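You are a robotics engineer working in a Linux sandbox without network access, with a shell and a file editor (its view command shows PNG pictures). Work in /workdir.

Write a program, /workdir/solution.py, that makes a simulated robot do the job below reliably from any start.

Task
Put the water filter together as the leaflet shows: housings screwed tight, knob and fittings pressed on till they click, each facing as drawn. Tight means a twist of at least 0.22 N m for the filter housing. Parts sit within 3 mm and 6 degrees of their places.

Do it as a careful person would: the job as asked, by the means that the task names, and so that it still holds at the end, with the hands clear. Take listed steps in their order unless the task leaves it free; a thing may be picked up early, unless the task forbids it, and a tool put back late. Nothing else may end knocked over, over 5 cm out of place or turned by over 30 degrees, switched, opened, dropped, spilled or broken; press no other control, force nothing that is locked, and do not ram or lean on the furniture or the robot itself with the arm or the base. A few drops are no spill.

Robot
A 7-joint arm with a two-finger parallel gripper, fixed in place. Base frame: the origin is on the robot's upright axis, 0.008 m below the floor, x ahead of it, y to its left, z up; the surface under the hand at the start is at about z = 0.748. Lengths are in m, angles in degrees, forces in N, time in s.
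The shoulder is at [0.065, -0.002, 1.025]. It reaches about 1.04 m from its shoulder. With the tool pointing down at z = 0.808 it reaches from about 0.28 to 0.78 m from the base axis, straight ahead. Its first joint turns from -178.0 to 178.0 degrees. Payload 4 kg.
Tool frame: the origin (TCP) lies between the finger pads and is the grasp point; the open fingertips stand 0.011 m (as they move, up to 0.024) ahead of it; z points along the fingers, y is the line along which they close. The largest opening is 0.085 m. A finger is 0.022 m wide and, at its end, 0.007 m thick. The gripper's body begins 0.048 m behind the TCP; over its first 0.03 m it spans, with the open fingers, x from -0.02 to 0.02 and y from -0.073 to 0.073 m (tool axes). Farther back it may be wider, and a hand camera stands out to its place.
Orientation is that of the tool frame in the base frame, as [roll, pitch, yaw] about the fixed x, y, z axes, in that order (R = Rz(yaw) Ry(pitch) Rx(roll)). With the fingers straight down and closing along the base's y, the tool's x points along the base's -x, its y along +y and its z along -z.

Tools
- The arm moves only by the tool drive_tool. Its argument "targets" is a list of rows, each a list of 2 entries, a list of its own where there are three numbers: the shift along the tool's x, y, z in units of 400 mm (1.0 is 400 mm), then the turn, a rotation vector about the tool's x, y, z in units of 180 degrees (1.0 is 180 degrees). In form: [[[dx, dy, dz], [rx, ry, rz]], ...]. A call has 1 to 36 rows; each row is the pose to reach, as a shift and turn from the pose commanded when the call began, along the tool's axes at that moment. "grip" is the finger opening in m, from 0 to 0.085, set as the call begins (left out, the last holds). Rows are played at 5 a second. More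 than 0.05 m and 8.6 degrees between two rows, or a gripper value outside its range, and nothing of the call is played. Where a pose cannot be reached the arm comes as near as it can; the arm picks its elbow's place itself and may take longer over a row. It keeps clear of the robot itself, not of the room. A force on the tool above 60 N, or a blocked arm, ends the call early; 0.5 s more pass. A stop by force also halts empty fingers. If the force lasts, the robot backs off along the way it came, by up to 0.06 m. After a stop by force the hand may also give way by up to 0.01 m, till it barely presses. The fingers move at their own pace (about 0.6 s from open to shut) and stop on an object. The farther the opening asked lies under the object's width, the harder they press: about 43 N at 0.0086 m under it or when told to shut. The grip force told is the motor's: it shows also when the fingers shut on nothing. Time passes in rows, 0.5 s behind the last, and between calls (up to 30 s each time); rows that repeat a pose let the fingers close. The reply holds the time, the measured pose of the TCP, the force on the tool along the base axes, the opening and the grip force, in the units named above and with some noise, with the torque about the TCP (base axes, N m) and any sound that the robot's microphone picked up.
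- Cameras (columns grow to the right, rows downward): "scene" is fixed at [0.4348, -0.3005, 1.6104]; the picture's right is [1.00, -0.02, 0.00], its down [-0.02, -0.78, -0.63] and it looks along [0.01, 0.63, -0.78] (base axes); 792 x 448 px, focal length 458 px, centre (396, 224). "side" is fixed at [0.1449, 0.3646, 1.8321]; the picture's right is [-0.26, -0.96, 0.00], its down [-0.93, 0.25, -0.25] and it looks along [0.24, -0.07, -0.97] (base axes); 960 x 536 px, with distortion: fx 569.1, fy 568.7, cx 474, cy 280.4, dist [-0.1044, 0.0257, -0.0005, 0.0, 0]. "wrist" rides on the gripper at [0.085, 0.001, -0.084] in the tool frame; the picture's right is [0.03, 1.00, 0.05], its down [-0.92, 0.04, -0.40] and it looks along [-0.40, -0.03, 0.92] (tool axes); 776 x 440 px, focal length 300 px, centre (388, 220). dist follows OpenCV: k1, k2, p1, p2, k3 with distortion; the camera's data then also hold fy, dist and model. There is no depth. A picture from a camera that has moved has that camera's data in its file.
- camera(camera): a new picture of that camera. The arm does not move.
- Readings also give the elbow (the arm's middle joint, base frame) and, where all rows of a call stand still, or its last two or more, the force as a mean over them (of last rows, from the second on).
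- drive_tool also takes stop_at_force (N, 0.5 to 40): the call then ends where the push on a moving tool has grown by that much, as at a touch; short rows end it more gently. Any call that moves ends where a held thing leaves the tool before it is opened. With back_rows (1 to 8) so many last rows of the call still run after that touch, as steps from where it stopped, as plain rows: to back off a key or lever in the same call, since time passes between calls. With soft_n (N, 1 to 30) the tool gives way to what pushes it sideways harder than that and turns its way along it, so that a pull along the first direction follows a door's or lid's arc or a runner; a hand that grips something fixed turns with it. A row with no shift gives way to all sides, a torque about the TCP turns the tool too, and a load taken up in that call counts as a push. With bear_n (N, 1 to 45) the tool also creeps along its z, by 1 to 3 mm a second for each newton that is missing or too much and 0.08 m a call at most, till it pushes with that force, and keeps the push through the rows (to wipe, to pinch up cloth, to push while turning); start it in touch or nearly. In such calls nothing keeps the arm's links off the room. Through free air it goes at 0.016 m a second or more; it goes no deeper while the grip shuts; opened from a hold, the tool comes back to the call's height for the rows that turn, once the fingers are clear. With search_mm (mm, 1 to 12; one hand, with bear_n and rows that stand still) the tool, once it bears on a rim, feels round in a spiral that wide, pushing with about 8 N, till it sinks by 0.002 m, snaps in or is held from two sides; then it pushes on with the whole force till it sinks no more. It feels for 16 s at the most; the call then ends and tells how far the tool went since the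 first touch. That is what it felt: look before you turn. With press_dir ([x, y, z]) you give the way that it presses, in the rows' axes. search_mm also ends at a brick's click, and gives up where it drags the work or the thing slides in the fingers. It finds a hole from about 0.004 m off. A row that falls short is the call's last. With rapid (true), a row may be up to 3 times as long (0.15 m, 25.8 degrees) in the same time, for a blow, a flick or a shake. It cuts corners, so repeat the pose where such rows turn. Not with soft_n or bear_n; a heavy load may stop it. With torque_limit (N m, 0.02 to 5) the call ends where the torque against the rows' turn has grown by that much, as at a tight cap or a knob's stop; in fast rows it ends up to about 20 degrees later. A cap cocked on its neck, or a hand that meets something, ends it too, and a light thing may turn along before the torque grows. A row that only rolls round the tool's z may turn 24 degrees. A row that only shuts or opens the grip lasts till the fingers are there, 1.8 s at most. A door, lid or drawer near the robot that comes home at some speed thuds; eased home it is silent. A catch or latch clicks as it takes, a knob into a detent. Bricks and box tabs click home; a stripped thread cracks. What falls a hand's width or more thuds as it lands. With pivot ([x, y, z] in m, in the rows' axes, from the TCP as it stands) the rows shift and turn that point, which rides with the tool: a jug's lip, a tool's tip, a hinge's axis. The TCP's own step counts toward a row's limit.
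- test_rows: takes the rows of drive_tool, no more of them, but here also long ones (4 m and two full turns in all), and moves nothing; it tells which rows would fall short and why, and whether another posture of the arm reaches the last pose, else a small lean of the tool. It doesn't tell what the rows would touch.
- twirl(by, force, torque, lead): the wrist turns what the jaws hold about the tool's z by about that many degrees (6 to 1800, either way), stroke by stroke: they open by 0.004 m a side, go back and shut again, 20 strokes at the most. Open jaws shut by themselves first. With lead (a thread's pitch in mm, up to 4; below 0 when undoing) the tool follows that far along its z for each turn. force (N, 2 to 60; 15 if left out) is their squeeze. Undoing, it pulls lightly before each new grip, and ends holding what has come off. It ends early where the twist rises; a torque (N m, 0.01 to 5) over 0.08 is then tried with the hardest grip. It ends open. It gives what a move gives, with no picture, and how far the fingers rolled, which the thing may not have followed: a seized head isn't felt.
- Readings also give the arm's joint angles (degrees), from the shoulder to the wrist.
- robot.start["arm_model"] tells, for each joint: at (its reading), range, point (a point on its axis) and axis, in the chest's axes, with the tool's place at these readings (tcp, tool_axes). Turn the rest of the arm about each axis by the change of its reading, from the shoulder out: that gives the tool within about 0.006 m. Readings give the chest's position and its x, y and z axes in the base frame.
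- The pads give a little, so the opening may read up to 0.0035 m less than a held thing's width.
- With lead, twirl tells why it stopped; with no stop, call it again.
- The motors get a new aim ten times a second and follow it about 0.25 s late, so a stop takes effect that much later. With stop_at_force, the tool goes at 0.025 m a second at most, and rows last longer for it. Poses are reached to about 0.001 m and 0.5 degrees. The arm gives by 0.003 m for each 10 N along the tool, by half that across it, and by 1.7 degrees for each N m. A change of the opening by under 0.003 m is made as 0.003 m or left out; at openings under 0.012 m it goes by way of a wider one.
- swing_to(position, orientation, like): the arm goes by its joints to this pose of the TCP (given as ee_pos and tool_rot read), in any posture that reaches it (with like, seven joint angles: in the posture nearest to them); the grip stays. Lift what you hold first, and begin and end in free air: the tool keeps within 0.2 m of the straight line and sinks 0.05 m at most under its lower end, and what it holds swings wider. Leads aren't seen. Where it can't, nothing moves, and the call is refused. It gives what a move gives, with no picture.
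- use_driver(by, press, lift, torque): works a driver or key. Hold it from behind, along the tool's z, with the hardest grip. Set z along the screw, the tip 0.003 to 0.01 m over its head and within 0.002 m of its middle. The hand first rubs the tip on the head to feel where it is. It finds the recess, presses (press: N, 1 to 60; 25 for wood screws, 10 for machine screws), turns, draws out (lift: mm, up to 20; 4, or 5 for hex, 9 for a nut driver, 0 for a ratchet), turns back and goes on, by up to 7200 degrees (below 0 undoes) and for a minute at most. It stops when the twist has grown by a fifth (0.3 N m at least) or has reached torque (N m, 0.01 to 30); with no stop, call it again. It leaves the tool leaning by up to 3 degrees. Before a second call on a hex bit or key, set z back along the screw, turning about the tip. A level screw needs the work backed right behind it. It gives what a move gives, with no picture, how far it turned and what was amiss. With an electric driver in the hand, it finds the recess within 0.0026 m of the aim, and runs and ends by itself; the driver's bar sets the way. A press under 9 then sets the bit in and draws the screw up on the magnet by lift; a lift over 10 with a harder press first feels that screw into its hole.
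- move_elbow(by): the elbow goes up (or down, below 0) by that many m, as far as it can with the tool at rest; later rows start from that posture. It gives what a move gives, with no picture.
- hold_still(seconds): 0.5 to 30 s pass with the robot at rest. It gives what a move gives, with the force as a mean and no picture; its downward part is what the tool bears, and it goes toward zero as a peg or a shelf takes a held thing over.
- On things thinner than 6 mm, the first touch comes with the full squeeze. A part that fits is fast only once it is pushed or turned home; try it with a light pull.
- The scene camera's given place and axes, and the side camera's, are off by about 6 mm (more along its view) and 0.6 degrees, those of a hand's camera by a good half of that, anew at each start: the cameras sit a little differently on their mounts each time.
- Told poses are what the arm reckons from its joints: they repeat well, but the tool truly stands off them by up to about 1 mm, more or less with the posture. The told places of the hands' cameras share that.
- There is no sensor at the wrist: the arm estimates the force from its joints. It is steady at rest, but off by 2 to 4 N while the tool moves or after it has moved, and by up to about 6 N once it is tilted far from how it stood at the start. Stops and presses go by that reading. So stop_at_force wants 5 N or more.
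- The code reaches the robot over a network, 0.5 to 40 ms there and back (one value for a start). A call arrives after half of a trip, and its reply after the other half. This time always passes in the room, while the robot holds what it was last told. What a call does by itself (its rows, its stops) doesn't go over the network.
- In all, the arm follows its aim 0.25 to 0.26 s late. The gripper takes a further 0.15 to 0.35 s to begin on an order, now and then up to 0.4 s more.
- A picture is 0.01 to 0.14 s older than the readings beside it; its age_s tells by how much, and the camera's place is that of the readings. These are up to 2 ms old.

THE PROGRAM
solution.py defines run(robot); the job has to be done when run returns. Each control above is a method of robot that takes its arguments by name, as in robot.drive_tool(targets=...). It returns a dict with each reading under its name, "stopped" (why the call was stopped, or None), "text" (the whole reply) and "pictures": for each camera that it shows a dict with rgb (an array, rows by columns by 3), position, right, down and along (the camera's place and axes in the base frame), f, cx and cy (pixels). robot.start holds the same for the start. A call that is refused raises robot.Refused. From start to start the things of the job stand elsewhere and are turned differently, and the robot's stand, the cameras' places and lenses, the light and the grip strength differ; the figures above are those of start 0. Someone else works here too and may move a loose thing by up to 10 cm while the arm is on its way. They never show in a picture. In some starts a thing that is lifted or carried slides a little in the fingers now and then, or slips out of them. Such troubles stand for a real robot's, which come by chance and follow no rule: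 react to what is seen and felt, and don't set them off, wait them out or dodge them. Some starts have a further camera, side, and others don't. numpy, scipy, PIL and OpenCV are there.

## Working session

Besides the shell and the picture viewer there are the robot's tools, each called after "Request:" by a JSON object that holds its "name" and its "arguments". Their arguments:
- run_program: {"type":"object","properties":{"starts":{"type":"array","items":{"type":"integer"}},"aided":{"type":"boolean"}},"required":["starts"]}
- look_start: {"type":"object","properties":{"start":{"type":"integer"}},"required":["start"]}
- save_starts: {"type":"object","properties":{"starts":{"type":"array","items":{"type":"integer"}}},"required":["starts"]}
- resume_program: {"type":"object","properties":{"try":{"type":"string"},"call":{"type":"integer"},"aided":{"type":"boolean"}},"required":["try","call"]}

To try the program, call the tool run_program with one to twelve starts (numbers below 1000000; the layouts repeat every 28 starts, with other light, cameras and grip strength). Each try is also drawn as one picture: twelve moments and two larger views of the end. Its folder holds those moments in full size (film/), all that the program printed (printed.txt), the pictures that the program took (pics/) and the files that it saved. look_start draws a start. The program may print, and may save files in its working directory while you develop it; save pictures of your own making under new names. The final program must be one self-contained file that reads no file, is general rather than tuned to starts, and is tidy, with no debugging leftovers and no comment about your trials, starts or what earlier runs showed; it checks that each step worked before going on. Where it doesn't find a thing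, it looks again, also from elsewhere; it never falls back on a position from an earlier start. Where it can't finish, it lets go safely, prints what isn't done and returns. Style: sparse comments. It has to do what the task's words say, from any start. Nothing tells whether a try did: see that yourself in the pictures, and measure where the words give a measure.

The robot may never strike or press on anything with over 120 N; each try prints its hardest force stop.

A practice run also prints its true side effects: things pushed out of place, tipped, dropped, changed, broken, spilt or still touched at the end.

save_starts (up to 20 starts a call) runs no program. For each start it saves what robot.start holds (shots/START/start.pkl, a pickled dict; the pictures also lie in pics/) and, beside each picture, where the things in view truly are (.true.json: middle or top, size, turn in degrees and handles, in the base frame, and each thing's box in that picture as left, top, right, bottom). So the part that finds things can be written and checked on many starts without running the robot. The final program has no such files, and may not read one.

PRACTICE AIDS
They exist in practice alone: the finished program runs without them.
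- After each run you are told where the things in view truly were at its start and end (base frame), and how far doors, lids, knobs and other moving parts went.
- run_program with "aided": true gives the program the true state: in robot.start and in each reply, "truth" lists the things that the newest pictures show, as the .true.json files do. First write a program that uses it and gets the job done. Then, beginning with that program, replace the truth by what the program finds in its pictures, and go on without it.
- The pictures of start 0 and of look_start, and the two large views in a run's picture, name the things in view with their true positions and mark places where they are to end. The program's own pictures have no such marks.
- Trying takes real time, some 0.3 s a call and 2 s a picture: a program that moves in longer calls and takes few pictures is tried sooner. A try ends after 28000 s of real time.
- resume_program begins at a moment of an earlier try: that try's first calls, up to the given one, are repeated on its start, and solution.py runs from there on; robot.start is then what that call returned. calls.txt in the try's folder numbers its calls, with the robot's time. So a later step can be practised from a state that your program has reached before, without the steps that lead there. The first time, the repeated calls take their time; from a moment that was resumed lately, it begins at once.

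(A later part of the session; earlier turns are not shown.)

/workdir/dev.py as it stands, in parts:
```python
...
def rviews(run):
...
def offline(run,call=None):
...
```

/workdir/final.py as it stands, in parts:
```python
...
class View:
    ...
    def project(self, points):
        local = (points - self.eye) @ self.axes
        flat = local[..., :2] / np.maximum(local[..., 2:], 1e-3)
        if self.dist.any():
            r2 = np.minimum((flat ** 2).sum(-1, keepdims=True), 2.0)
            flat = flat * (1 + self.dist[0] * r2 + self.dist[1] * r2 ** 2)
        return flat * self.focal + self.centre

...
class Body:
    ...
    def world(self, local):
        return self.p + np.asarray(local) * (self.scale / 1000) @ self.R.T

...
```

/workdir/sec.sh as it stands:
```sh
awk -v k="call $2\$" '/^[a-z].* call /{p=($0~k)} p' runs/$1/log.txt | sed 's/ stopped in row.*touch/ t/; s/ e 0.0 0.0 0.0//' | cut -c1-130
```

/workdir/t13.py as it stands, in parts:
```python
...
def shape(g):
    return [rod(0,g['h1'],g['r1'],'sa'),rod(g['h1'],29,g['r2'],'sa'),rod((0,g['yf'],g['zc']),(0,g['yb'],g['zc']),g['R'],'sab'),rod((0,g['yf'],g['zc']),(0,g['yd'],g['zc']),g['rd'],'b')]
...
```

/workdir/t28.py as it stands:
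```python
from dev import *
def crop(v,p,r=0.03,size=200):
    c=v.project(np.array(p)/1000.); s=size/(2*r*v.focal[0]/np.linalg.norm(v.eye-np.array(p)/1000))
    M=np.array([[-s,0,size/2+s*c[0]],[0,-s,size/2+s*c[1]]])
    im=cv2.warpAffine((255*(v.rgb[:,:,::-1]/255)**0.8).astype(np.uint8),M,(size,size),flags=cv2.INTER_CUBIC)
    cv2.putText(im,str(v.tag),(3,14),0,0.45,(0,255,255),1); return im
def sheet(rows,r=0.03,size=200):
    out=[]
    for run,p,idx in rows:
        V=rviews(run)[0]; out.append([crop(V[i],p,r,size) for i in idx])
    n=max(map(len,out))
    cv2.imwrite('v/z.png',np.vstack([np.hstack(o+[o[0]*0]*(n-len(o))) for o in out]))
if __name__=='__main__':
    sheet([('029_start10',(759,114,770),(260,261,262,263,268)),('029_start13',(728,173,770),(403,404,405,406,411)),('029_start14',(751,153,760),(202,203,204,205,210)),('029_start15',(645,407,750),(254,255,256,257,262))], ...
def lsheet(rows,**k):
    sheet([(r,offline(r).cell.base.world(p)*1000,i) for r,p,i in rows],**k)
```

```bash
cd /workdir && sed -n 260,460p src/d_parts.py; cat src/e_plan.py
```

```text
        free = np.linalg.norm((cells - centre)[:, :2], axis=1) < radius
        for at, keep_off in taken:
            free &= np.linalg.norm((cells - at)[:, :2], axis=1) > keep_off
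        scores = np.zeros((len(parts), len(cells)))
        for row, part in zip(scores, parts):
            row[free] = self.colour_score(standing_out, part, cells[free])
        best = scores.max(0)
        peaks = np.flatnonzero((best == ndimage.maximum_filter(best.reshape(side, side), 5).ravel()) & (best > 0.12))
        return [(cells[peak], [parts[n] for n in np.argsort(-scores[:, peak])]) for peak in peaks[np.argsort(-best[peaks])][:count]]

    def settle(self, part, shifts, coarse=False):
        scores = self.edge_score(part, shifts, coarse) * np.sqrt(self.colour_score(self.maps(part.kind), part, shifts))
        return scores.max(), part.at(part.p + shifts[scores.argmax()], part.R)

    def find(self, kind, poses, centre, radius, taken=(), tries=10):
        """Standing candidates, best first. poses lists the (rotation, foot height) it may have."""
        spots = self.spots([Part(kind, UP * z, R, self.scale) for R, z in poses], centre, radius, taken, tries)
        found = [max((self.settle(part, grid(0.0075, 0.0015) + at) for part in parts[:10]), key=first) for at, parts in spots]
        return distinct(found, lambda a, b: np.linalg.norm((a.p - b.p)[:2]) < max(0.018, 1.6 * a.radius))

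    def find_fallen(self, kind, floors, centre, radius, taken):
        """The same for a part on its side, which may also be rolled over or propped up."""
        def laid(R, z):
            part = Part(kind, np.zeros(3), R, self.scale)
            return part.at(np.r_[-part.world(kind.swatch).mean(0)[:2], z - part.skin[:, 2].min()], R)

        def alike(a, b):
            return np.linalg.norm(a.p - b.p) < 0.015 and angle_between(a.R, b.R) < 25

        turns = [rot_z(yaw) @ rotvec([np.pi / 2, 0, 0]) @ rot_z(roll) for roll in kind.rolls
                 for yaw in range(0, 360, 15 if len(kind.rolls) > 2 else 6)]
        spots = self.spots([laid(R, z) for R in turns for z in floors], centre, radius, taken, 12)
        shifts = np.vstack([grid(0.009, 0.003) + UP * z for z in (-0.006, 0, 0.006)])
        rough = [(max(self.settle(part, shifts + at, True)[0] for part in parts[:8]), at, parts) for at, parts in spots]
        found = [self.settle(part, shifts + at, True) for _, at, parts in sorted(rough, key=first)[-3:] for part in parts[:150]]
        freedoms = np.diag([0.004, 0.004, 0.007, 0.3, 0.3, 0.15])
        return [best_motion(part, *self.edge_merit(part), freedoms) for part in distinct(found, alike)[:8]]


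def distinct(hits, alike):
    """The parts of these (score, part), best first, without those that are like a better one."""
    kept = []
    for _, part in sorted(hits, key=first, reverse=True):
        if not any(alike(part, other) for other in kept):
            kept.append(part)
    return kept


def grid(radius, step):
    line = np.arange(-round(radius / step), round(radius / step) + 1) * step
    return np.array([[x, y, 0] for x in line for y in line])


def standing_poses(kind, z):
    sag = rotvec([np.radians(3.5 if kind is SPOUT else 0), 0, 0])
    yaws = [0] if kind.is_round else range(0, 180 if kind is GAUGE else 360, 10 if kind is SPOUT else 15)
    return [(rot_z(yaw) @ sag, z) for yaw in yaws]


def plate_colour(views, base):
    points = base.world([[x, y, PLATE_TOP] for x in (-120, -75, 0, 75, 120) for y in (-20, -10)])
    colour = np.median(np.vstack([sample(view.rgb, view.project(points)) for view in views]), 0) + 8
    return colour / colour.mean()


def dial_in_front(gauge, views):
    """The gauge's outline is alike from both sides; only the dial is brighter than its case."""
    votes = 0.0
    for view in views:
        facing = unit(gauge.grip_point - view.eye) @ gauge.R[:, 1]
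        face = view.project(gauge.world([(x, -9.5 * np.sign(facing), 46.5 + z) for x in (-8, 0, 8) for z in (-4, 5)]))
        eye = gauge.local(view.eye) - gauge.grip.point
        angles = np.arctan2(eye[0], eye[2]) + np.linspace(-0.9, 0.9, 9)
        case = view.project(gauge.world([(19.4 * np.sin(a), 0, 46.5 + 19.4 * np.cos(a)) for a in angles]))
        ratio = (np.median(sample(view.rgb, face)) + 8) / (np.percentile(sample(view.rgb, case), 35) + 8)
        votes += facing ** 3 * sample(view.clear, face).min() * np.log(ratio / 1.35)
        log('     dial', round(facing, 2), round(ratio, 2))
    return votes >= 0


def bore_on_top(knob, view):
    middle, face = (np.median(sample(view.rgb[..., 2], view.project(knob.world(circle(radius, 18.5, 12))))) for radius in (2, 8))
    log('     bore', round(middle / face, 2))
    return middle < 0.8 * face


def find_rails(ring, finder):
    """The pair of rails that a ring is laid out on."""
    shifts, options = grid(0.006, 0.001), []
    for deg in range(0, 180, 2):
        rails = Part(RAILS, ring.p, rot_z(deg), ring.scale)
        scores = finder.edge_score(rails, shifts)
        options.append((scores.max(), rails.at(ring.p + shifts[scores.argmax()], rails.R)))
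    return max(options, key=first)[1]


def ring_on_socket(seated, finder, base):
    """The likeliest way for a ring to lie on its socket (flat on the plate, on the rim or aslant), and how red it is."""
    def redness(ring):
        points, values = ring.world(circle(25.25, 2.2, 48)), []
        for view, image in zip(finder.views, finder.maps(RING)):
            sight = points[:, None] + unit(view.eye - points)[:, None] * np.arange(0.004, 0.03, 0.002)[:, None]
            pixels = view.project(points[~base.contains(sight, 0.5).any(1)])
            values += list(sample(image, pixels)[sample(view.clear, pixels) > 0.99])
        return sum(values) / (len(values) + 1)

    middle = seated.world(UP * 2.2)
    caught = [seated.turned(rotvec(heading(yaw) * np.radians(tilt)), middle, UP * (seated.radius * np.radians(tilt) + lift / 1000))
              for tilt, lift in ((13, 0), (18, 0), (21, 0), (13, 5), (7, 3), (7, 7), (7, 11), (0, 6), (0, 9), (0, 12))
              for yaw in (range(0, 360, 15) if tilt else [0])]
    options = [(redness(seated) + 0.05, seated)] + [(redness(ring), ring) for ring in caught]
    log('     redness', round(options[0][0], 2), round(max(o[0] for o in options[1:]), 2))
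    return max(options, key=first)


def fit_part(part, views, others=(), reaches=(5, 3, 1.5)):
    free = part.lying and len(views) > 1
    tilt = 0.08 if free else 0.02 if part.kind.rest or part.lying else 0.004
    spread = [0.003, 0.003, 0.004 if free else 0.0007, tilt, tilt, 1e-6 if part.kind.is_round else 0.06, 0.06 if part.lying else 1e-6]
    return fit_edges(lambda x: part.at(part.p + x[:3], rotvec(UP * x[6]) @ part.R @ rotvec(x[3:6])),
                     spread, views, reaches, others)


class Fingers:
    """What the fingers hide, in the tool's frame."""

    def __init__(self, width):
        self.boxes = finger_boxes(width + 0.004)

    def contains(self, points, margin):
        return np.any([((points > box[0]) & (points < box[-1])).all(-1)
                       for box in np.sort(self.boxes, axis=1)], axis=0)


def best_motion(part, points, merit, freedoms):
    """Moves the part about its grip point to where its points have most merit. A freedom is a (shift, turn) limit."""
    pivot, freedoms = part.grip_point, np.array(freedoms, float)

    def motion(x):
        twist = np.atleast_2d(x.T) @ freedoms
        return Rotation.from_rotvec(twist[:, 3:]).as_matrix(), twist[:, :3]

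    def misfit(x):
        turn, shift = motion(x)
        moved = (part.world(points) - pivot) @ turn.transpose(0, 2, 1) + (pivot + shift)[:, None]
        return -merit(moved) * (1 - 0.07 * np.abs(x).sum(0))

    best = differential_evolution(misfit, [(-1, 1)] * len(freedoms), popsize=40, maxiter=80, x0=np.zeros(len(freedoms)),
                                  seed=0, vectorized=True, updating="deferred", polish=False)
    (turn,), (shift,) = motion(best.x)
    return part.turned(turn, pivot, shift)


def fit_ring(ring, finder, freedoms, hiding=()):
    """Lays a ring along the middle of the red band, then onto the band's edges."""
    bands = []
    for view, red in zip(finder.views, finder.maps(RING)):
        size = 0.002 * view.focal[0] / np.linalg.norm(view.eye - ring.p)
        bands.append(cv2.GaussianBlur(red, (0, 0), 0.8 * size) - 0.8 * cv2.GaussianBlur(red, (0, 0), 4 * size))

    def merit(points):
        return sum(sample(band, view.project(points)).mean(1) for view, band in zip(finder.views, bands))

    rough = best_motion(ring, circle(25.2, 2.4, 48), merit, freedoms)
    return fit_edges(lambda x: rough.turned(rotvec(rough.R[:, :2] @ x[3:]), rough.p, x[:3]), [0.001] * 3 + [0.03] * 2,
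                     finder.views, (2.5, 2, 1.5), hiding)


def fit_held(held, view, others, white, in_doubt):
    """Where the part sits in the fingers: it can shift and pivot between the pads and roll about its gripped axis."""
    picture = in_hand([view])
    hiding = [Fingers(view.hand[2])] + [other.seen_from(*view.hand[:2]) for other in others]
    axis = held.R @ held.grip.axis
    freedoms = [(0.008, 0, 0, 0, 0, 0), (0, 0, 0.012, 0, 0, 0), (0, 0, 0, 0, 0.3, 0)]
    if held.kind is RING:
        fit = fit_ring(held, Finder([picture], white, held.scale), freedoms + [(0, 0.003, 0, 0, 0, 0), (0, 0, 0, *axis * 0.7)], hiding)
        log('     held', rel(fit[0], held), round(fit[1], 2))
        return fit
    roll = 1e-6 if held.kind.is_round else held.grip.play
    field = cv2.GaussianBlur(edge_field(picture), (0, 0), 1.5)
    points, tangents = held.outline(picture, hiding)
    nx, ny = project_edges(picture, held, points, tangents)[1].T

    def merit(moved):
        return (sample(field, picture.project(moved)) * np.c_[nx * nx - ny * ny, 2 * nx * ny]).sum(2).mean(1)

    def polish(start):
        def build(x):
            return start.turned(rotvec(x[3:6] + axis * x[6]), start.grip_point, x[:3])
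        return fit_edges(build, [1e-3, 2e-4, 3e-4, 0.004, 0.015, 0.004, min(roll, 0.075)], [picture], (3, 2, 1.5), hiding)

    near, far = polish(held), polish(best_motion(held, points, merit, freedoms + [(0, 0, 0, *axis * roll)]))
    log('     held', rel(near[0], held), round(near[1], 2), rel(far[0], held), round(far[1], 2))
    towards_palm = (held.grip_point - far[0].grip_point)[2]
    margin = (0.07 if in_doubt else 0.13) + 0.2 * ramp(towards_palm, 0.002, 0.005)
    return far if far[1] > max(near[1] + margin, 0.45) else near


def hand_boxes(width):
    """The room the hand takes, as (low, high) corners over x, |y| and z of the tool."""
    tip, half = fingertip_reach(width), width / 2
    return np.array([
        [(-0.011, half, tip - 0.038), (0.011, half + 0.0075, tip)],
        [(-0.008, half, tip - 0.038), (0.008, half + 0.015, tip - 0.006)],
        [(-0.0195, min(half, 0.018), -0.048), (0.0195, half + 0.03, tip - 0.036)],
        [(-0.02, 0, -0.08), (0.02, 0.064 + 0.2 * half, -0.045)],
        [(-0.038, 0, -0.11), (0.038, 0.064, -0.078)],
        [(-0.047, 0, -0.3), (0.08, 0.047, -0.11)],
        [(0.03, 0, -0.12), (0.11, 0.025, -0.072)]])


def hand_bottom(p, R, width):
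    corners = np.vstack([box_corners(*box.T) for box in hand_boxes(width)])
    return p[2] + min((corners @ R[2]).min(), (corners * [1, -1, 1] @ R[2]).min())


def clearance(p, R, width, cloud):
    """The hand's distance from the nearest point of the cloud."""
    boxes = hand_boxes(width)
    local = (cloud - p) @ R
    local[:, 1] = np.abs(local[:, 1])
    outside = np.maximum(np.maximum(boxes[:, None, 0] - local, local - boxes[:, None, 1]), 0)
    return np.sqrt((outside ** 2).sum(-1).min(initial=1.0))


def grasp_pose(part, yaw, lean, roll, floor, holders):
    """The TCP's pose on a part; the angles are in the part's axes.

    The fingertips stay over the floor and the holders' points, and then grip more with their low corner."""
    R = part.R @ tool_down(yaw, lean) @ rotvec([np.radians(roll), 0, 0])
    reach, back = fingertip_reach(part.width), part.opening / 2 + 0.0075
    p = part.grip_point - R[:, 2] * (reach - (part.grip.depth + part.grip.slope * abs(np.sin(np.radians(lean)))) / 1000)
    corner = p + R @ [-np.copysign(0.011, R[2, 0]), 0, reach]
    lifts = max(0.0, floor + 0.0003 - corner[2] + abs(R[2, 1]) * back) + np.arange(0, 0.012, 0.0004)[:, None]
    share = 0.75 * ramp(lifts, 0, 0.004) * ramp(abs(R[2, 0]), 0.03, 0.2)
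    places = p + UP * lifts + share * (part.grip_point - corner) * [1, 1, 0]
    x, y, z = ((holders[:, None] - places) @ R).T
    blocked = ((np.abs(x) < 0.012) & (np.abs(y) > part.width / 2) & (np.abs(y) < back + 0.001) & (z < reach)).any(1)
    return places[-1 if blocked.all() else blocked.argmin()], R


def as_gripped(part, p, R):
    """The part in the tool's frame, once the pads have centred and squared it."""
    held = part.seen_from(p, R)
    axis = held.R @ held.grip.axis
    return held.turned(rotvec(np.cross(axis, unit(axis * [1, 0, 1]))), held.grip_point, held.grip_point * [0, -1, 0])


def tool_pose(held, foot, facing):
    R = facing @ held.R.T
    return foot - R @ held.p, R
```

```bash
cd /workdir && cat > t38.py <<'E'
from t28 import *
lsheet([('046_start1025',(251,84,20),(110,111,112,113,187)),('046_start1025',(220,20,20),(764,765,766,767,783)),('046_start1027',(262,-47,23),(756,757,758,763,764)),('046_start1027',(187,-45,10),(913,914,915,920,921))],r=0.06,size=250)
E
python t38.py
```

```text
(no output)
```

View /workdir/v/z.png

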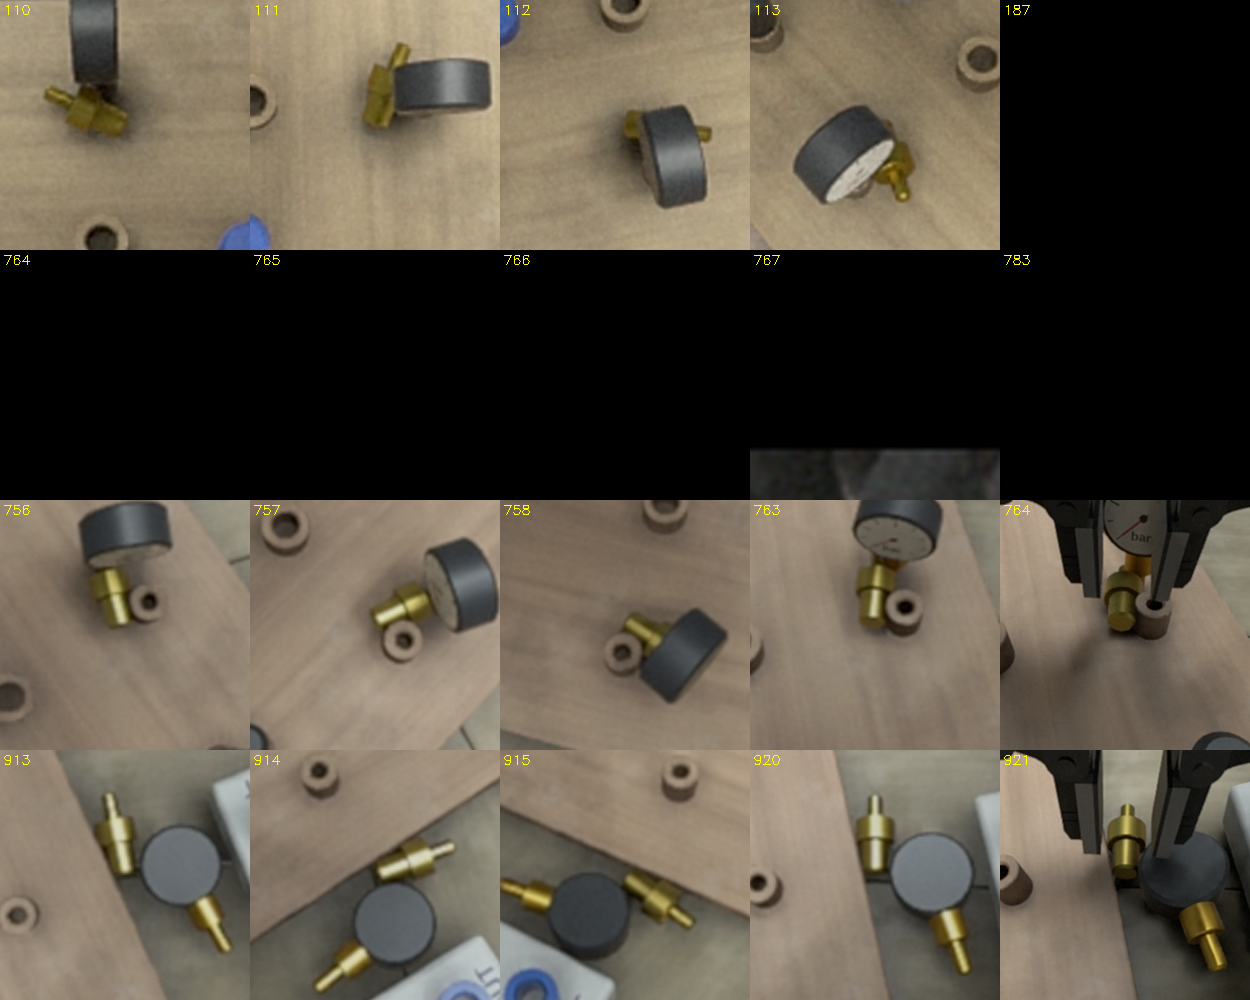

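```bash
cd /workdir && cat src/a_arm.py; cat rs2.py one.py mk.sh ed.py
```

```text
from contextlib import suppress
from copy import copy
from dataclasses import dataclass, replace
from functools import cached_property, lru_cache

import cv2
import numpy as np
from scipy import ndimage
from scipy.optimize import differential_evolution, least_squares
from scipy.spatial.transform import Rotation

UP = np.array([0.0, 0.0, 1.0])


def rotvec(v):
    return cv2.Rodrigues(np.asarray(v, float))[0]


def rot_z(deg):
    return rotvec(UP * np.radians(deg))


def heading(deg):
    return rot_z(deg)[:, 0]


def bearing(v):
    return float(np.degrees(np.arctan2(v[1], v[0])))


def wrap(deg, period=360.0):
    return (deg + period / 2) % period - period / 2


def first(pair):
    return pair[0]


def unit(v):
    return v / np.linalg.norm(v, axis=-1, keepdims=True)


def angle_between(A, B):
    return np.degrees(Rotation.from_matrix(A.T @ B).magnitude())


def tool_down(yaw, lean=0.0):
    """Fingers down, camera towards yaw; lean tips the wrist over to the camera's side."""
    return rot_z(yaw) @ rotvec([0, np.radians(lean), 0]) @ np.diag([1.0, -1.0, -1.0])


class Kinematics:
    def __init__(self, start):
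        model = start["arm_model"]
        chest = np.array(start["chest position"])
        self.zero = np.array(model["at"])
        self.limits = np.array(model["range"])
        self.points = np.array(model["point"]) + chest
        self.axes = unit(np.array(model["axis"]))
        self.tcp = np.array(model["tcp"]) + chest
        self.rot = Rotation.from_euler("xyz", start["tool_rot"], degrees=True).as_matrix()

    def azimuth(self, p):
        return bearing(np.asarray(p)[:2] - self.points[0, :2])

    def forward(self, q):
        R, t, axes, points = np.eye(3), np.zeros(3), [], []
        for axis, point, angle in zip(self.axes, self.points, np.radians(q - self.zero)):
            axes.append(R @ axis)
            points.append(R @ point + t)
            step = rotvec(axis * angle)
            t = t + R @ (point - step @ point)
            R = R @ step
        p = R @ self.tcp + t
        jacobian = np.vstack([np.cross(axes, p - np.array(points)).T, np.array(axes).T])
        return p, R @ self.rot, jacobian

    def inverse(self, p, R, swivel):
        """Joint angles with the elbow up and the third joint at swivel, or None."""
        az = self.azimuth(p)
        q = np.array([az, 40, swivel, 70, -0.7 * swivel, 70, wrap(bearing(R[:, 1]) + 90 - az)], float)
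        free = [0, 1, 3, 4, 5, 6]
        for _ in range(40):
            at, rot, jacobian = self.forward(q)
            error = np.r_[p - at, Rotation.from_matrix(R @ rot.T).as_rotvec()]
            if np.abs(error).max() < 1e-4:
                q[6] = wrap(q[6])
                return q
            J = jacobian[:, free]
            step = np.degrees(np.linalg.solve(J.T @ J + 1e-5 * np.eye(6), J.T @ error))
            q[free] += step * min(1.0, 25 / np.abs(step).max())
            q[3] = max(q[3], 1.0)
        return None

    def posture(self, p, R, margin=12.0):
        """The most upright posture that keeps clear of the joints' ends, or None."""
        margins = np.array([5, 5, 5, 6, 5, 3, margin])
        for swivel in (0, 12, -12, 24, -24, 36, -36, 50, -50, 65, -65):
            q = self.inverse(np.asarray(p, float), R, swivel)
            if q is None and swivel == 0:
                break
            if q is not None and (q > self.limits[:, 0] + margins).all() and (q < self.limits[:, 1] - margins).all():
                return q
        return None

    def within_reach(self, p, R, pivot):
        """The pose, tipped about pivot towards the robot or upright as far as it takes to reach it."""
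        for tip in range(0, 45, 4):
            for axis in (heading(self.azimuth(p) - 90), np.cross(UP, R[:, 2])):
                turn = rotvec(axis * np.radians(tip))
                pose = pivot + turn @ (p - pivot), turn @ R
                if self.posture(*pose) is not None:
                    return pose
        return p, R


class Arm:
    def __init__(self, robot):
        self.robot = robot
        self.kin = Kinematics(robot.start)
        self.clicks = 0
        self.note(robot.start)
        self.settle()

    def note(self, reply):
        self.reply = reply
        self.p = np.array(reply["ee_pos"])
        self.R = Rotation.from_euler("xyz", reply["tool_rot"], degrees=True).as_matrix()
        self.q = np.array(reply["joint angles"])
        self.force = np.array(reply["force"])
        self.twist = reply["torque"][2]
        self.width = reply["grip_width"]
        if self.width > 0.0015 or "left the tool" in reply["text"]:
            self.last_hold = self.p, self.R
        self.clicks += any("snap" in line or "click" in line for line in reply["text"].splitlines() if "heard" in line)
        return reply

    def settle(self):
        """Counts further moves from where the tool is, which takes out the error that it stands with."""
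        self.aim_p, self.aim_R = self.p, self.R

    def play(self, poses, **options):
        rows = [[(self.aim_R.T @ (p - self.aim_p) / 0.4).tolist(),
                 (Rotation.from_matrix(self.aim_R.T @ R).as_rotvec() / np.pi).tolist()] for p, R in poses]
        reply = self.note(self.robot.drive_tool(targets=rows, **options))
        cut_short = reply["stopped"] or "out of reach" in reply["text"]
        self.aim_p, self.aim_R = (self.p, self.R) if cut_short else poses[-1]
        return not cut_short

    def follow(self, poses, **options):
        return all(self.play(poses[k:k + 36], **options) for k in range(0, len(poses), 36))

    def line(self, p, R=None, step=0.03, dwell=0, **options):
        p0, R0 = self.aim_p, self.aim_R
        spin = Rotation.from_matrix(R0.T @ (R0 if R is None else R)).as_rotvec()
        n = int(max(np.linalg.norm(p - p0) / step, np.degrees(np.linalg.norm(spin)) / 8)) + 1
        poses = [(p0 + (p - p0) * k / n, R0 @ rotvec(spin * k / n)) for k in range(1, n + 1)]
        return self.follow(poses + poses[-1:] * dwell, **options)

    def wrist_turn(self, p, R):
        return wrap(bearing(R[:, 1]) + 90 - self.kin.azimuth(p))

    def arc(self, p, R, **options):
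        """Goes round the robot's axis to a pose, the way that keeps the wrist off its joint's end."""
        hub = self.kin.points[0] * [1, 1, 0]
        ends, leans = [], []
        for at, rot in ((self.aim_p, self.aim_R), (p, R)):
            azimuth, turn = self.kin.azimuth(at), self.wrist_turn(at, rot)
            ends.append(np.array([azimuth, np.linalg.norm((at - hub)[:2]), at[2], turn]))
            leans.append(Rotation.from_matrix(rot_z(-azimuth) @ rot @ tool_down(turn).T).as_rotvec())

        def pose(t):
            azimuth, radius, z, turn = ends[0] + (ends[1] - ends[0]) * t
            lean = rotvec(leans[0] + (leans[1] - leans[0]) * t)
            return hub + heading(azimuth) * radius + UP * z, rot_z(azimuth) @ lean @ tool_down(turn)

        fine = [pose(t) for t in np.linspace(0, 1, 21)]
        pace = max(max(np.linalg.norm(b[0] - a[0]) / 0.035, angle_between(a[1], b[1]) / 8) for a, b in zip(fine, fine[1:]))
        return self.follow([pose(t) for t in np.linspace(0, 1, int(20 * pace) + 2)[1:]] + [(p, R)], **options)

    def swing(self, p, R, q):
        euler = Rotation.from_matrix(R).as_euler("xyz", degrees=True)
        try:
            self.note(self.robot.swing_to(position=p.tolist(), orientation=euler.tolist(), like=q.tolist()))
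        except self.robot.Refused:
            log('refused', p, q)
            return False
        self.aim_p, self.aim_R = (self.p, self.R) if self.reply["stopped"] else (p, R)
        return not self.reply["stopped"]

    def travel(self, p, R, **options):
        """A move through free air. Near the wrist's end the elbow has to be swung out, and back afterwards."""
        def eased(at, rot, side):
            return rot @ rot_z(wrap(self.wrist_turn(at, rot) - side * 150))

        if abs(self.q[2]) > 15 or abs(self.wrist_turn(self.aim_p, self.aim_R)) > 163:
            near_end = abs(self.wrist_turn(self.aim_p, self.aim_R)) > 150
            home = eased(self.aim_p, self.aim_R, np.sign(self.q[6])) if near_end else self.aim_R
            q = self.kin.posture(self.aim_p, home)
            if q is None or not self.swing(self.aim_p, home, q):
                self.line(self.aim_p, home)
        q = self.kin.posture(p, R)
        if q is None:
            return False
        plain = q[2] == 0 and abs(self.wrist_turn(p, R)) <= 163
        if self.arc(p, R if plain else eased(p, R, np.sign(q[6])), **options) and plain:
            return True
        return not self.reply["stopped"] and (self.swing(p, R, q) or self.line(p, R))

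    def grip(self, width):
        self.play([(self.aim_p, self.aim_R)], grip=float(np.clip(width, 0, 0.085)))
# rs2.py run:call ... [x.py] ["code"] : one solution.py that resumes any of these states
import sys,base64,subprocess,pickle,re
subprocess.run(['sh','mk.sh']); s=open('solution.py').read(); D={}; rest=''
for a in sys.argv[1:]:
    m=re.fullmatch(r'(\w+):(\d+)',a)
    if not m: rest+=open(a).read() if a.endswith('.py') else a+'\n'; continue
    d='runs/'+m.group(1); t=[float(l.split()[1]) for l in open(d+'/calls.txt') if l.split()[0]==m.group(2)][0]
    D[t]=(base64.b64encode(open(d+'/start.pkl','rb').read()),base64.b64encode(open(f'{d}/state{m.group(2)}.pkl','rb').read()),int(m.group(2)))
s+='''
CASES=%r
def print(*a): log('  PRINT', *a)
Job.begin=lambda job: restore(job,BLOB)
_run2=run
def run(robot):
    global START,BLOB
    START,BLOB,_C[0]=CASES[min(CASES,key=lambda t:abs(t-robot.start['t']))]
    _run2(robot)
_next=Job.next_step; _fresh=[1]
def next_step(self):
    lost=[s for s in self.todo if sum(p.kind is s.kind for p in self.cell.loose)<sum(t.kind is s.kind for t in self.todo)]
    if _fresh and _fresh.pop() and lost:
        if '_dropped' in globals(): _dropped.add((lost[0].kind.name,tuple(lost[0].at)))
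        return lost[0]
    return _next(self)
Job.next_step=next_step
'''%D
open('solution.py','w').write(s+rest)
_asm = Job.assemble
_left = [1]
def assemble(self, step):
    _asm(self, step); _left[0] -= 1
    if not _left[0]: raise SystemExit
Job.assemble = assemble
cat src/[a-x]_*.py $1 > solution.py
def sub(f,a,b):
    f='/workdir/src/'+f+'.py'; s=open(f).read(); assert s.count(a)==1,(f,a,s.count(a)); open(f,'w').write(s.replace(a,b))
def between(f,a,z,b):
    f='/workdir/src/'+f+'.py'; s=open(f).read(); assert s.count(a)==1,(f,a,s.count(a)); i=s.index(a); j=s.index(z,i+1) if z else len(s); open(f,'w').write(s[:i]+b+s[j:])
```

```bash
cd /workdir && cat src/x_dbg.py | cut -c1-220; cat mkstate.py | cut -c1-200; for r in 1022 1025 1027; do ls runs/046_start$r | grep state | sed 's/state//;s/.pkl//' | sort -n | tr '\n' ' ' | cut -c1-330; echo; done; python loc.py 046_start1022 'elbow' 14 | cut -c1-200;  python loc.py 046_start1027 'tube' 40 | cut -c1-160
```

```text
import pickle, time
_N = [0]
np.set_printoptions(suppress=True, legacy='1.25')
def log(*a):
    with open('log.txt', 'a') as f: f.write(' '.join(map(str, a)) + '\n')
def say(a, tag=''):
    r = a.reply
    skip = ('t:', 'ee_pos', 'tool_rot', 'force:', 'torque:', 'grip_width', 'finger_force', 'joint angles', 'elbow', 'chest', 'joints allow', 'mean force')
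    extra = [l.replace('the force on the tool changed by as much as was asked','touch').split('; the commanded')[0][:150] for l in r['text'].split('\n') if not l.startswith(skip)]
    log(tag, 'e', *((a.p - a.aim_p) * 1000).round(1), 'F', *r['force'], 'w', round(r['grip_width'] * 1000, 1), r['finger_force'], *extra)
def rel(a, b):
    return '%.1f,%.1f,%.1f/%.1f,%.1f,%.1f' % (*((a.p - b.p) * 1000), *Rotation.from_matrix(a.R @ b.R.T).as_rotvec(degrees=True))
def show(p):
    return '(%.0f,%.0f,%.1f y%d t%.1f)' % (*(p.p * 1000), bearing(p.R[:, 0]), np.degrees(np.arccos(min(1, p.R[2, 2]))))
def tru(c, part):
    n = {'white cartridge': 'white se', 'black cartridge': 'black ca', 'orange cartridge': 'orange c'}.get(part.kind.name, part.kind.name[:8])
    l = [t for t in _T[0] if t['name'][:8] == n]
    if l:
        t = min(l, key=lambda t: np.linalg.norm(np.array(t['centre'][:2]) - part.p[:2]))
        log('   truth', c.base.local(np.array(t['centre'])).round(1)[:2], 'yaw', round(wrap(t['yaw'] - bearing(c.base.R[:, 0])), 1), 'tilt', t['tilt'], ((np.array(t['foot_top_z']) - c.table) * 1000 / c.base.scale).round(
_T = [[]]; _C = [0]
def calls(job):
    with open('state%d.pkl' % _C[0], 'wb') as f:
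        pack = lambda l: [(p.kind.name, p.p, p.R) for p in l]; c = job.cell
        pickle.dump(dict(last=job.last_seen, holders=c.holders, mount=c.mount, base=(c.base.p, c.base.R, c.base.scale), white=c.white, loose=pack(c.loose), fitted=pack(c.fitted), todo=[STEPS.index(s) for s in job.todo]),
    return _C[0]
class Counting:
    def __init__(s, robot):
        s.r = robot; s.start = dict(robot.start); s.Refused = robot.Refused
        if 'START' in globals():
            import base64; s.start = pickle.loads(base64.b64decode(START)); s.start['pictures']['wrist']['rgb'] = np.zeros((440, 776, 3), np.uint8)
    def __getattr__(s, name):
        def call(**k):
            _C[0] += 1; out = getattr(s.r, name)(**k); _T[0] = out.get('truth') or _T[0]
            for l in out['text'].split('\n'):
                if 'heard' in l and 'snap' not in l: log('  HEARD', l, _C[0])
            return out
        return call
_run = run
def run(robot):
    r = Counting(robot)
    with open('start.pkl', 'wb') as f: pickle.dump(dict(r.start, pictures={'wrist': {k: v for k, v in r.start['pictures']['wrist'].items() if k != 'rgb'}}), f)
    _run(r)
_look = Cell.look
def look(self):
    v = _look(self); _N[0] += 1
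    with open('hands.pkl', 'ab') as f: pickle.dump((v.hand, self.mount.copy(), self.base and (self.base.p, self.base.R, self.base.scale)), f)
    v.tag = _N[0]
    return v
Cell.look = look
def restore(job, blob):
    import base64
    s = pickle.loads(base64.b64decode(blob)); c = job.cell; K = {k.name: k for k in SEARCH_ORDER}
    c.mount[:] = s['mount']; c.base = Body(PORT_SHAPES + SOCKET_SHAPES, *s['base']); c.table = c.base.p[2]; c.white = s['white']
    c.loose, c.fitted = ([Part(K[n], p, R, c.base.scale) for n, p, R in s[k]] for k in ('loose', 'fitted'))
    c.holders = s['holders'] if 'holders' in s else np.vstack([p.world(RAIL_POINTS if p.kind is RING else PEG_POINTS) for p in (Part(K[n], p, R, c.base.scale) for n, p, R in pickle.loads(base64.b64decode(FIRST))['loose']
    job.last_seen = s.get('last'); job.todo = job.todo[-s['todo']:] if isinstance(s['todo'], int) else [STEPS[i] for i in s['todo']]; a = job.arm; a.note(job.robot.hold_still(seconds=0.5)); a.aim_p, a.aim_R = a.p, a.R
def keep(tag, p):
    with open('keep.pkl', 'ab') as f: pickle.dump((tag, _N[0], p.kind.name, p.p, p.R), f)
# mkstate.py run from to kind : a state in which that kind's part is missing
import sys,pickle
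r,a,b,k=sys.argv[1:5]; s=pickle.load(open(f'runs/{r}/state{a}.pkl','rb'))
gone=[p for p in s['loose'] if p[0]==k][0]; s['loose']=[p for p in s['loose'] if p is not gone]; s['last']=s['base'][0] if len(sys.argv)>5 else gone[1]
pickle.dump(s,open(f'runs/{r}/state{b}.pkl','wb'))
38 60 121 145 167 189 219 250 280 304 362 420 434 503 517 585 600 626 693 708 816 831 916 930 

39 61 84 98 133 154 176 212 239 253 292 314 389 403 494 508 580 594 2400 2415 3354 3368 3524 3537 

37 60 75 137 160 501 639 1297 1326 1341 1376 2444 2522 2602 2701 2714 3610 3625 3859 3873 4026 4102 

hose elbow 1680.7 call 916 plan2.42/32 L172=.78 L173=.72 w18.4 !dropped930 
 hos[.14,.13,.13]177 
 hos[.47,.47,.32]189 (-114,117,8 t89) plan5.25/-90A L194=.91 L195=.88 w18.4 set-0.1 
 hos[.19,.19,.18]199 (39,192,8 t89) plan5.01/90A L204=.41 L205=.34 w11.2 !it1030 
 hos[.3,.3,.27]221 (-97,394,40 t96) plan1.37/48 L222=.51 L223=.54 touch19.2 touch7.3 w0.0 !it1089 
 hos[.19,.19,.18]227 (-85,402,32 t82) !is1112 
 hos[.13,.11,.11]235 
 hos[.17,.17,.15]247 (149,38,28 t95) plan13.7/114A L252=.34 L253=.24 !was1170 
 hos[.37,.37,.22]257 (0,165,8 t89) plan1.09/48 L258=.73 L259=.74 touch10.6 touch10.6 touch11.3 !it1197 
 hos[.22,.21,.16]275 (-102,366,15 t0) plan8.2/-36A L280=.59 L281=.28 !was1259 
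 hos[.12,.11,.11]285 
 hos[.13,.13,.11]297 
 hos[.17,.14,.14]309 
 hos[.27,.17,.16]321 (40,189,3 t70) plan5.71/48 L322=.58 L323=.37 w45.2............................... !on1457 set0.1 
 hos[.26,.22,.17]331 (36,194,3 t78) plan5.49/78A L336=.55 L337=.34 w10.9 !it1493 
core tube 280.4 call 160 plan0.3/0 L43=.14 !was163 
 bla[.66,.66,.19]47 (-321,8,14 t0) 
 cor[.31,.31,.3,.3]47 (-373,11,9 t91) (-370,6,26 t89) plan0.88/-8 L48=.31 !was177 
 cor[.27,.27,.25]52 (-205,-15,29 t94) plan3.55/-90A L57=.46 L58=.64 w14.4 set-0.2 
 whi[.37,.37,.26]74 (-404,-22,14 t0) 
 cor[.34,.34,.33]74 (10,284,6 t90) plan6.54/-102A L79=.73 L80=.35 w0.0 !it278 
 cor[.27,.27,.27]84 (-393,119,22 t90) plan5.99/90A L89=.65 L90=.29 !was306 
 cor[.2,.2,.2]94 (-268,88,25 t92) plan2.98/-90A L99=.4 L100=.07 !was334 
 cor[.18,.18,.18]104 plan4.77/102A L109=.46 L110=.31 w14.0 set-0.7 
 cor[.34,.34,.33,.33]126 (-74,292,7 t90) (76,257,16 t83) plan3.88/48 L127=.4 L128=.38 w0.0 !it426 
 cor[.33,.33,.33]132 (-23,293,29 t101) plan8.79/90A L137=.5 L138=.41 touch24.5 w0.0 !it461 
 cor[.27,.27,.27]142 (-88,142,8 t91) plan0.42/48 L143=.75 L144=.67 w13.7. 
core tube 1203.7 call 501 plan1.75/56 L150=.13 !was504 
 cor[.33,.33,.33]154 (161,281,7 t90) plan9.16/90A L159=.41 L160=.41 touch8.7 touch8.7 w0.0 !it543 
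 cor[.33,.33,.32]164 (174,280,21 t89) !is567 
 cor[.32,.31,.28,.27]184 (11,307,6 t89) (31,145,5 t88) plan2.71/56 L185=.74 L186=.61 w13.7.. 
core tube 1551.0 call 639 !is652 
 cor[.4,.39,.39]207 (143,-65,27 t85) plan7.78/-90A L212=.44 L213=.2 !was700 
 cor[.21,.21,.2]217 (194,-45,9 t89) plan4.06/56 L218=.49 L219=.45 touch14.2 touch14.3 touch14.1 !it727 
 cor[.22,.22,.21]235 (316,-348,14 t0) plan0.27/0 L236=.15 !was775 
 cor[.25,.25,.24]240 (314,-265,7 t90) plan3.51/32 L241=.38 L242=.36 touch13.8 touch8.3 touch14.5 !it799 
 cor[.19,.19,.19]246 (332,-269,4 t87) plan3.43/90A L251=.38 L252=.41 w0.0 !it830 
 cor[.26,.26,.26]256 (304,-263,7 t90) plan2.98/40 L257=.38 L258=.37 touch14.3 touch13.9 touch14.2 !it857 
 cor[.22,.22,.19]274 (-140,-39,27 t85) plan8.08/56 L279=.34 !moved916 
 ora[.18,.18,.14]283 (-243,-15,14 t0) 
 cor[.21,.19,.18]283 (-218,-125,6 t89) plan1.01/48 L284=.38 L285=.36 w0.0 !it940 
 ora[.56,.2,.2]289 (-251,-16,13 t0) 
 cor[.21,.21,.19]289 (-61,-166,6 t89) plan1.15/48 L290=.39 L291=.37 w0.0 !it961 
 cor[.21,.21,.2]295 (58,-198,6 t89) plan1.92/48 L296=.39 L297=.36 w0.0 !it980 
 cor[.26,.25,.24]313 (259,-250,5 t88) plan3.92/-90A L318=.37 L319=.28 !was1040 
 cor[.19,.19,.18]323 (306,-263,5 t88) plan3.61/90A L328=.38 L329=.35 w0.0 !it1071 
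 cor[.25,.25,.23]333 (302,-262,6 t89) plan4.42/32 L334=.38 L335=.36 touch14.0 touch14.2 touch14.2 !it1097 
 cor[.2,.2,.2]339 (304,-262,6 t89) plan3.09/-90A L344=.36 L345=.31 w0.0 !it1128 
 cor[.21,.21,.19]361 (-305,-102,7 t90) plan1.84/48 L362=.36 L363=.32 w0.0 !it1181 
 cor[.2,.2,.18]367 (-176,-135,5 t89) plan1.17/48 L368=.37 L369=.35 w0.0 !it1200 
 cor[.22,.22,.22]373 (-55,-167,6 t89) plan1.98/48 L374=.4 L375=.37 w0.0 !it1220 
 cor[.21,.21,.21]379 (54,-197,7 t90) plan1.88/48 L380=.38 L381=.36 w0.0 !it1239 
 cor[.24,.23,.22]397 (191,-232,6 t89) plan6.53/32 L398=.38 L399=.35 touch14.2 touch14.1 touch14.1 !it1297
```

```bash
cd /workdir && cat > t38.py <<'E'
from t28 import *
def vis(run,p,rng,n=5):
    V=rviews(run)[0]; P=offline(run).cell.base.world(p); out=[]
    for i in rng:
        c=V[i].project(P)
        if 60<c[0]<716 and 40<c[1]<330: out.append(i)
    return (run,p,out[:n])
if __name__=='__main__':
    rows=[vis('046_start1027',(-330,60,20),range(43,60)),vis('046_start1027',(-330,60,20),range(220,240))]
    lsheet(rows,r=0.13,size=250); a=cv2.imread('v/z.png')
    lsheet([vis('046_start1022',(39,192,8),[196,197,198,204,205])],r=0.07,size=250); b=cv2.imread('v/z.png')
    cv2.imwrite('v/z.png',np.vstack([np.pad(x,((0,0),(0,1250-x.shape[1]),(0,0))) for x in (a,b)]))
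E
python t38.py
```

```text
(no output)
```

View /workdir/v/z.png

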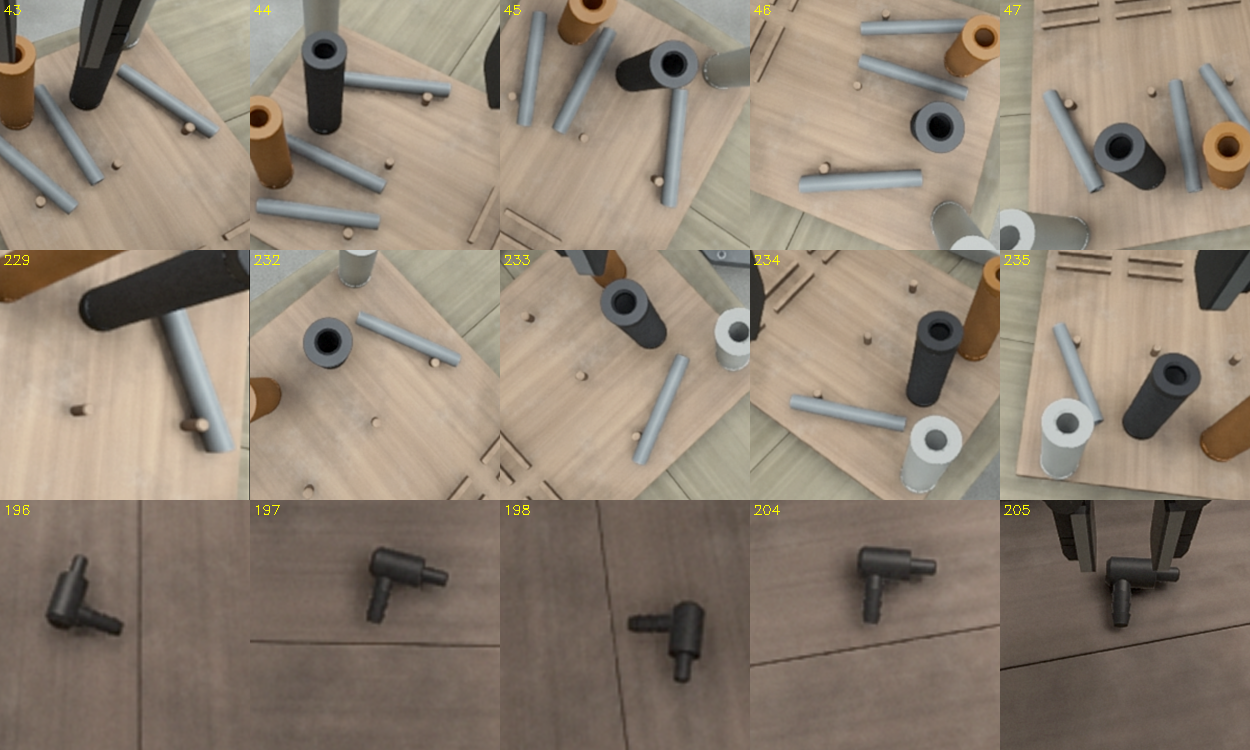

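```bash
cd /workdir && sh sec.sh 046_start1027 60 | grep -v "^   base\|held\|redness" | head -60 | cut -c1-110; sh sec.sh 046_start1027 137 | grep -v "^   base\|held\|redness" | cut -c1-110| head -14
```

```text
sealing ring 121.8 call 60
   direct 1.87
   plan 1.87 (180, 0, 10) (0, 25.2, 2.4) 40 (163,796,767.8 y-179 t0.9) 60
   look 21 0.1,0.6,0.3/0.1,0.8,0.0 1.0
   look 22 -0.0,-1.0,1.2/-0.2,-0.6,-0.0 0.96
   grip e 0.6 0.3 0.3 F 1.7 0.5 0.2 w 6.5 35.6
  DROP 0.128 72
  MISHAP dropped 75
  PRINT sealing ring: dropped
  sealing ring [0.46, 0.46, 0.06] 26
     (165,782,766.6 y0 t11.4)
   direct 1.92
   plan 1.92 (0, 0, -10) (0, 25.2, 2.4) -29 (227,748,767.7 y110 t0.3) 300
   look 27 0.6,-0.7,0.1/-0.5,-0.5,-0.0 1.0
   look 28 0.4,-0.0,1.4/-0.3,0.1,-0.0 0.88
   grip e 0.5 0.1 1.5 F 1.4 -0.9 2.7 w 6.5 36.5
   down [0. 0.] 39.6 e -0.3 0.2 1.0 F 3.5 1.1 0.0 w 6.5 35.8
   ring 31 0.3,0.3,6.3/9.2,-9.2,-0.0
   truth [-0.3 27.8] yaw -120.8 tilt 14 [28.3 49.3]
   ring push 19.6 e 2.3 2.2 6.6 F 2.5 0.4 9.9 w 39.6 2.3
   ring push 7.6 e 0.9 1.2 2.6 F 0.7 1.5 5.1 w 49.3 4.4
   ring 33 0.3,0.6,8.8/15.6,-9.0,0.0
   truth [-0.3 27.8] yaw -118.8 tilt 12 [29.3 47.3]
   ring push 16.1 e 0.4 0.4 3.1 F 1.9 1.1 6.6 w 38.9 0.9
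   ring push 5.0 e -0.1 -0.4 -0.0 F 1.1 0.0 0.7 w 47.5 0.0
   ring 35 0.0,0.0,0.0/0.0,0.0,0.0
   truth [-0.3 27.8] yaw -118.8 tilt 0 [28.3 32.3]
sealing ring 242.0 call 137
   direct 4.08
   plan 4.08 (0, 8, 0) (0, 25.2, 2.4) -39 (165,782,766.6 y-39 t11.4) 310
   look 37 0.3,0.1,0.4/1.1,0.7,0.2 0.99
   look 38 -0.2,0.1,0.3/0.2,-0.5,-0.1 0.94
   grip e -2.3 -2.1 -2.4 F 0.2 -4.6 -0.2 w 6.5 36.3
   down [0. 0.] 42.4 F 0.5 0.4 2.2 w 6.1 35.9 t
   ring 41 0.0,0.0,0.0/0.0,0.0,0.0
   truth [82.  29.7] yaw -113.8 tilt 0 [28.3 32.3]
```

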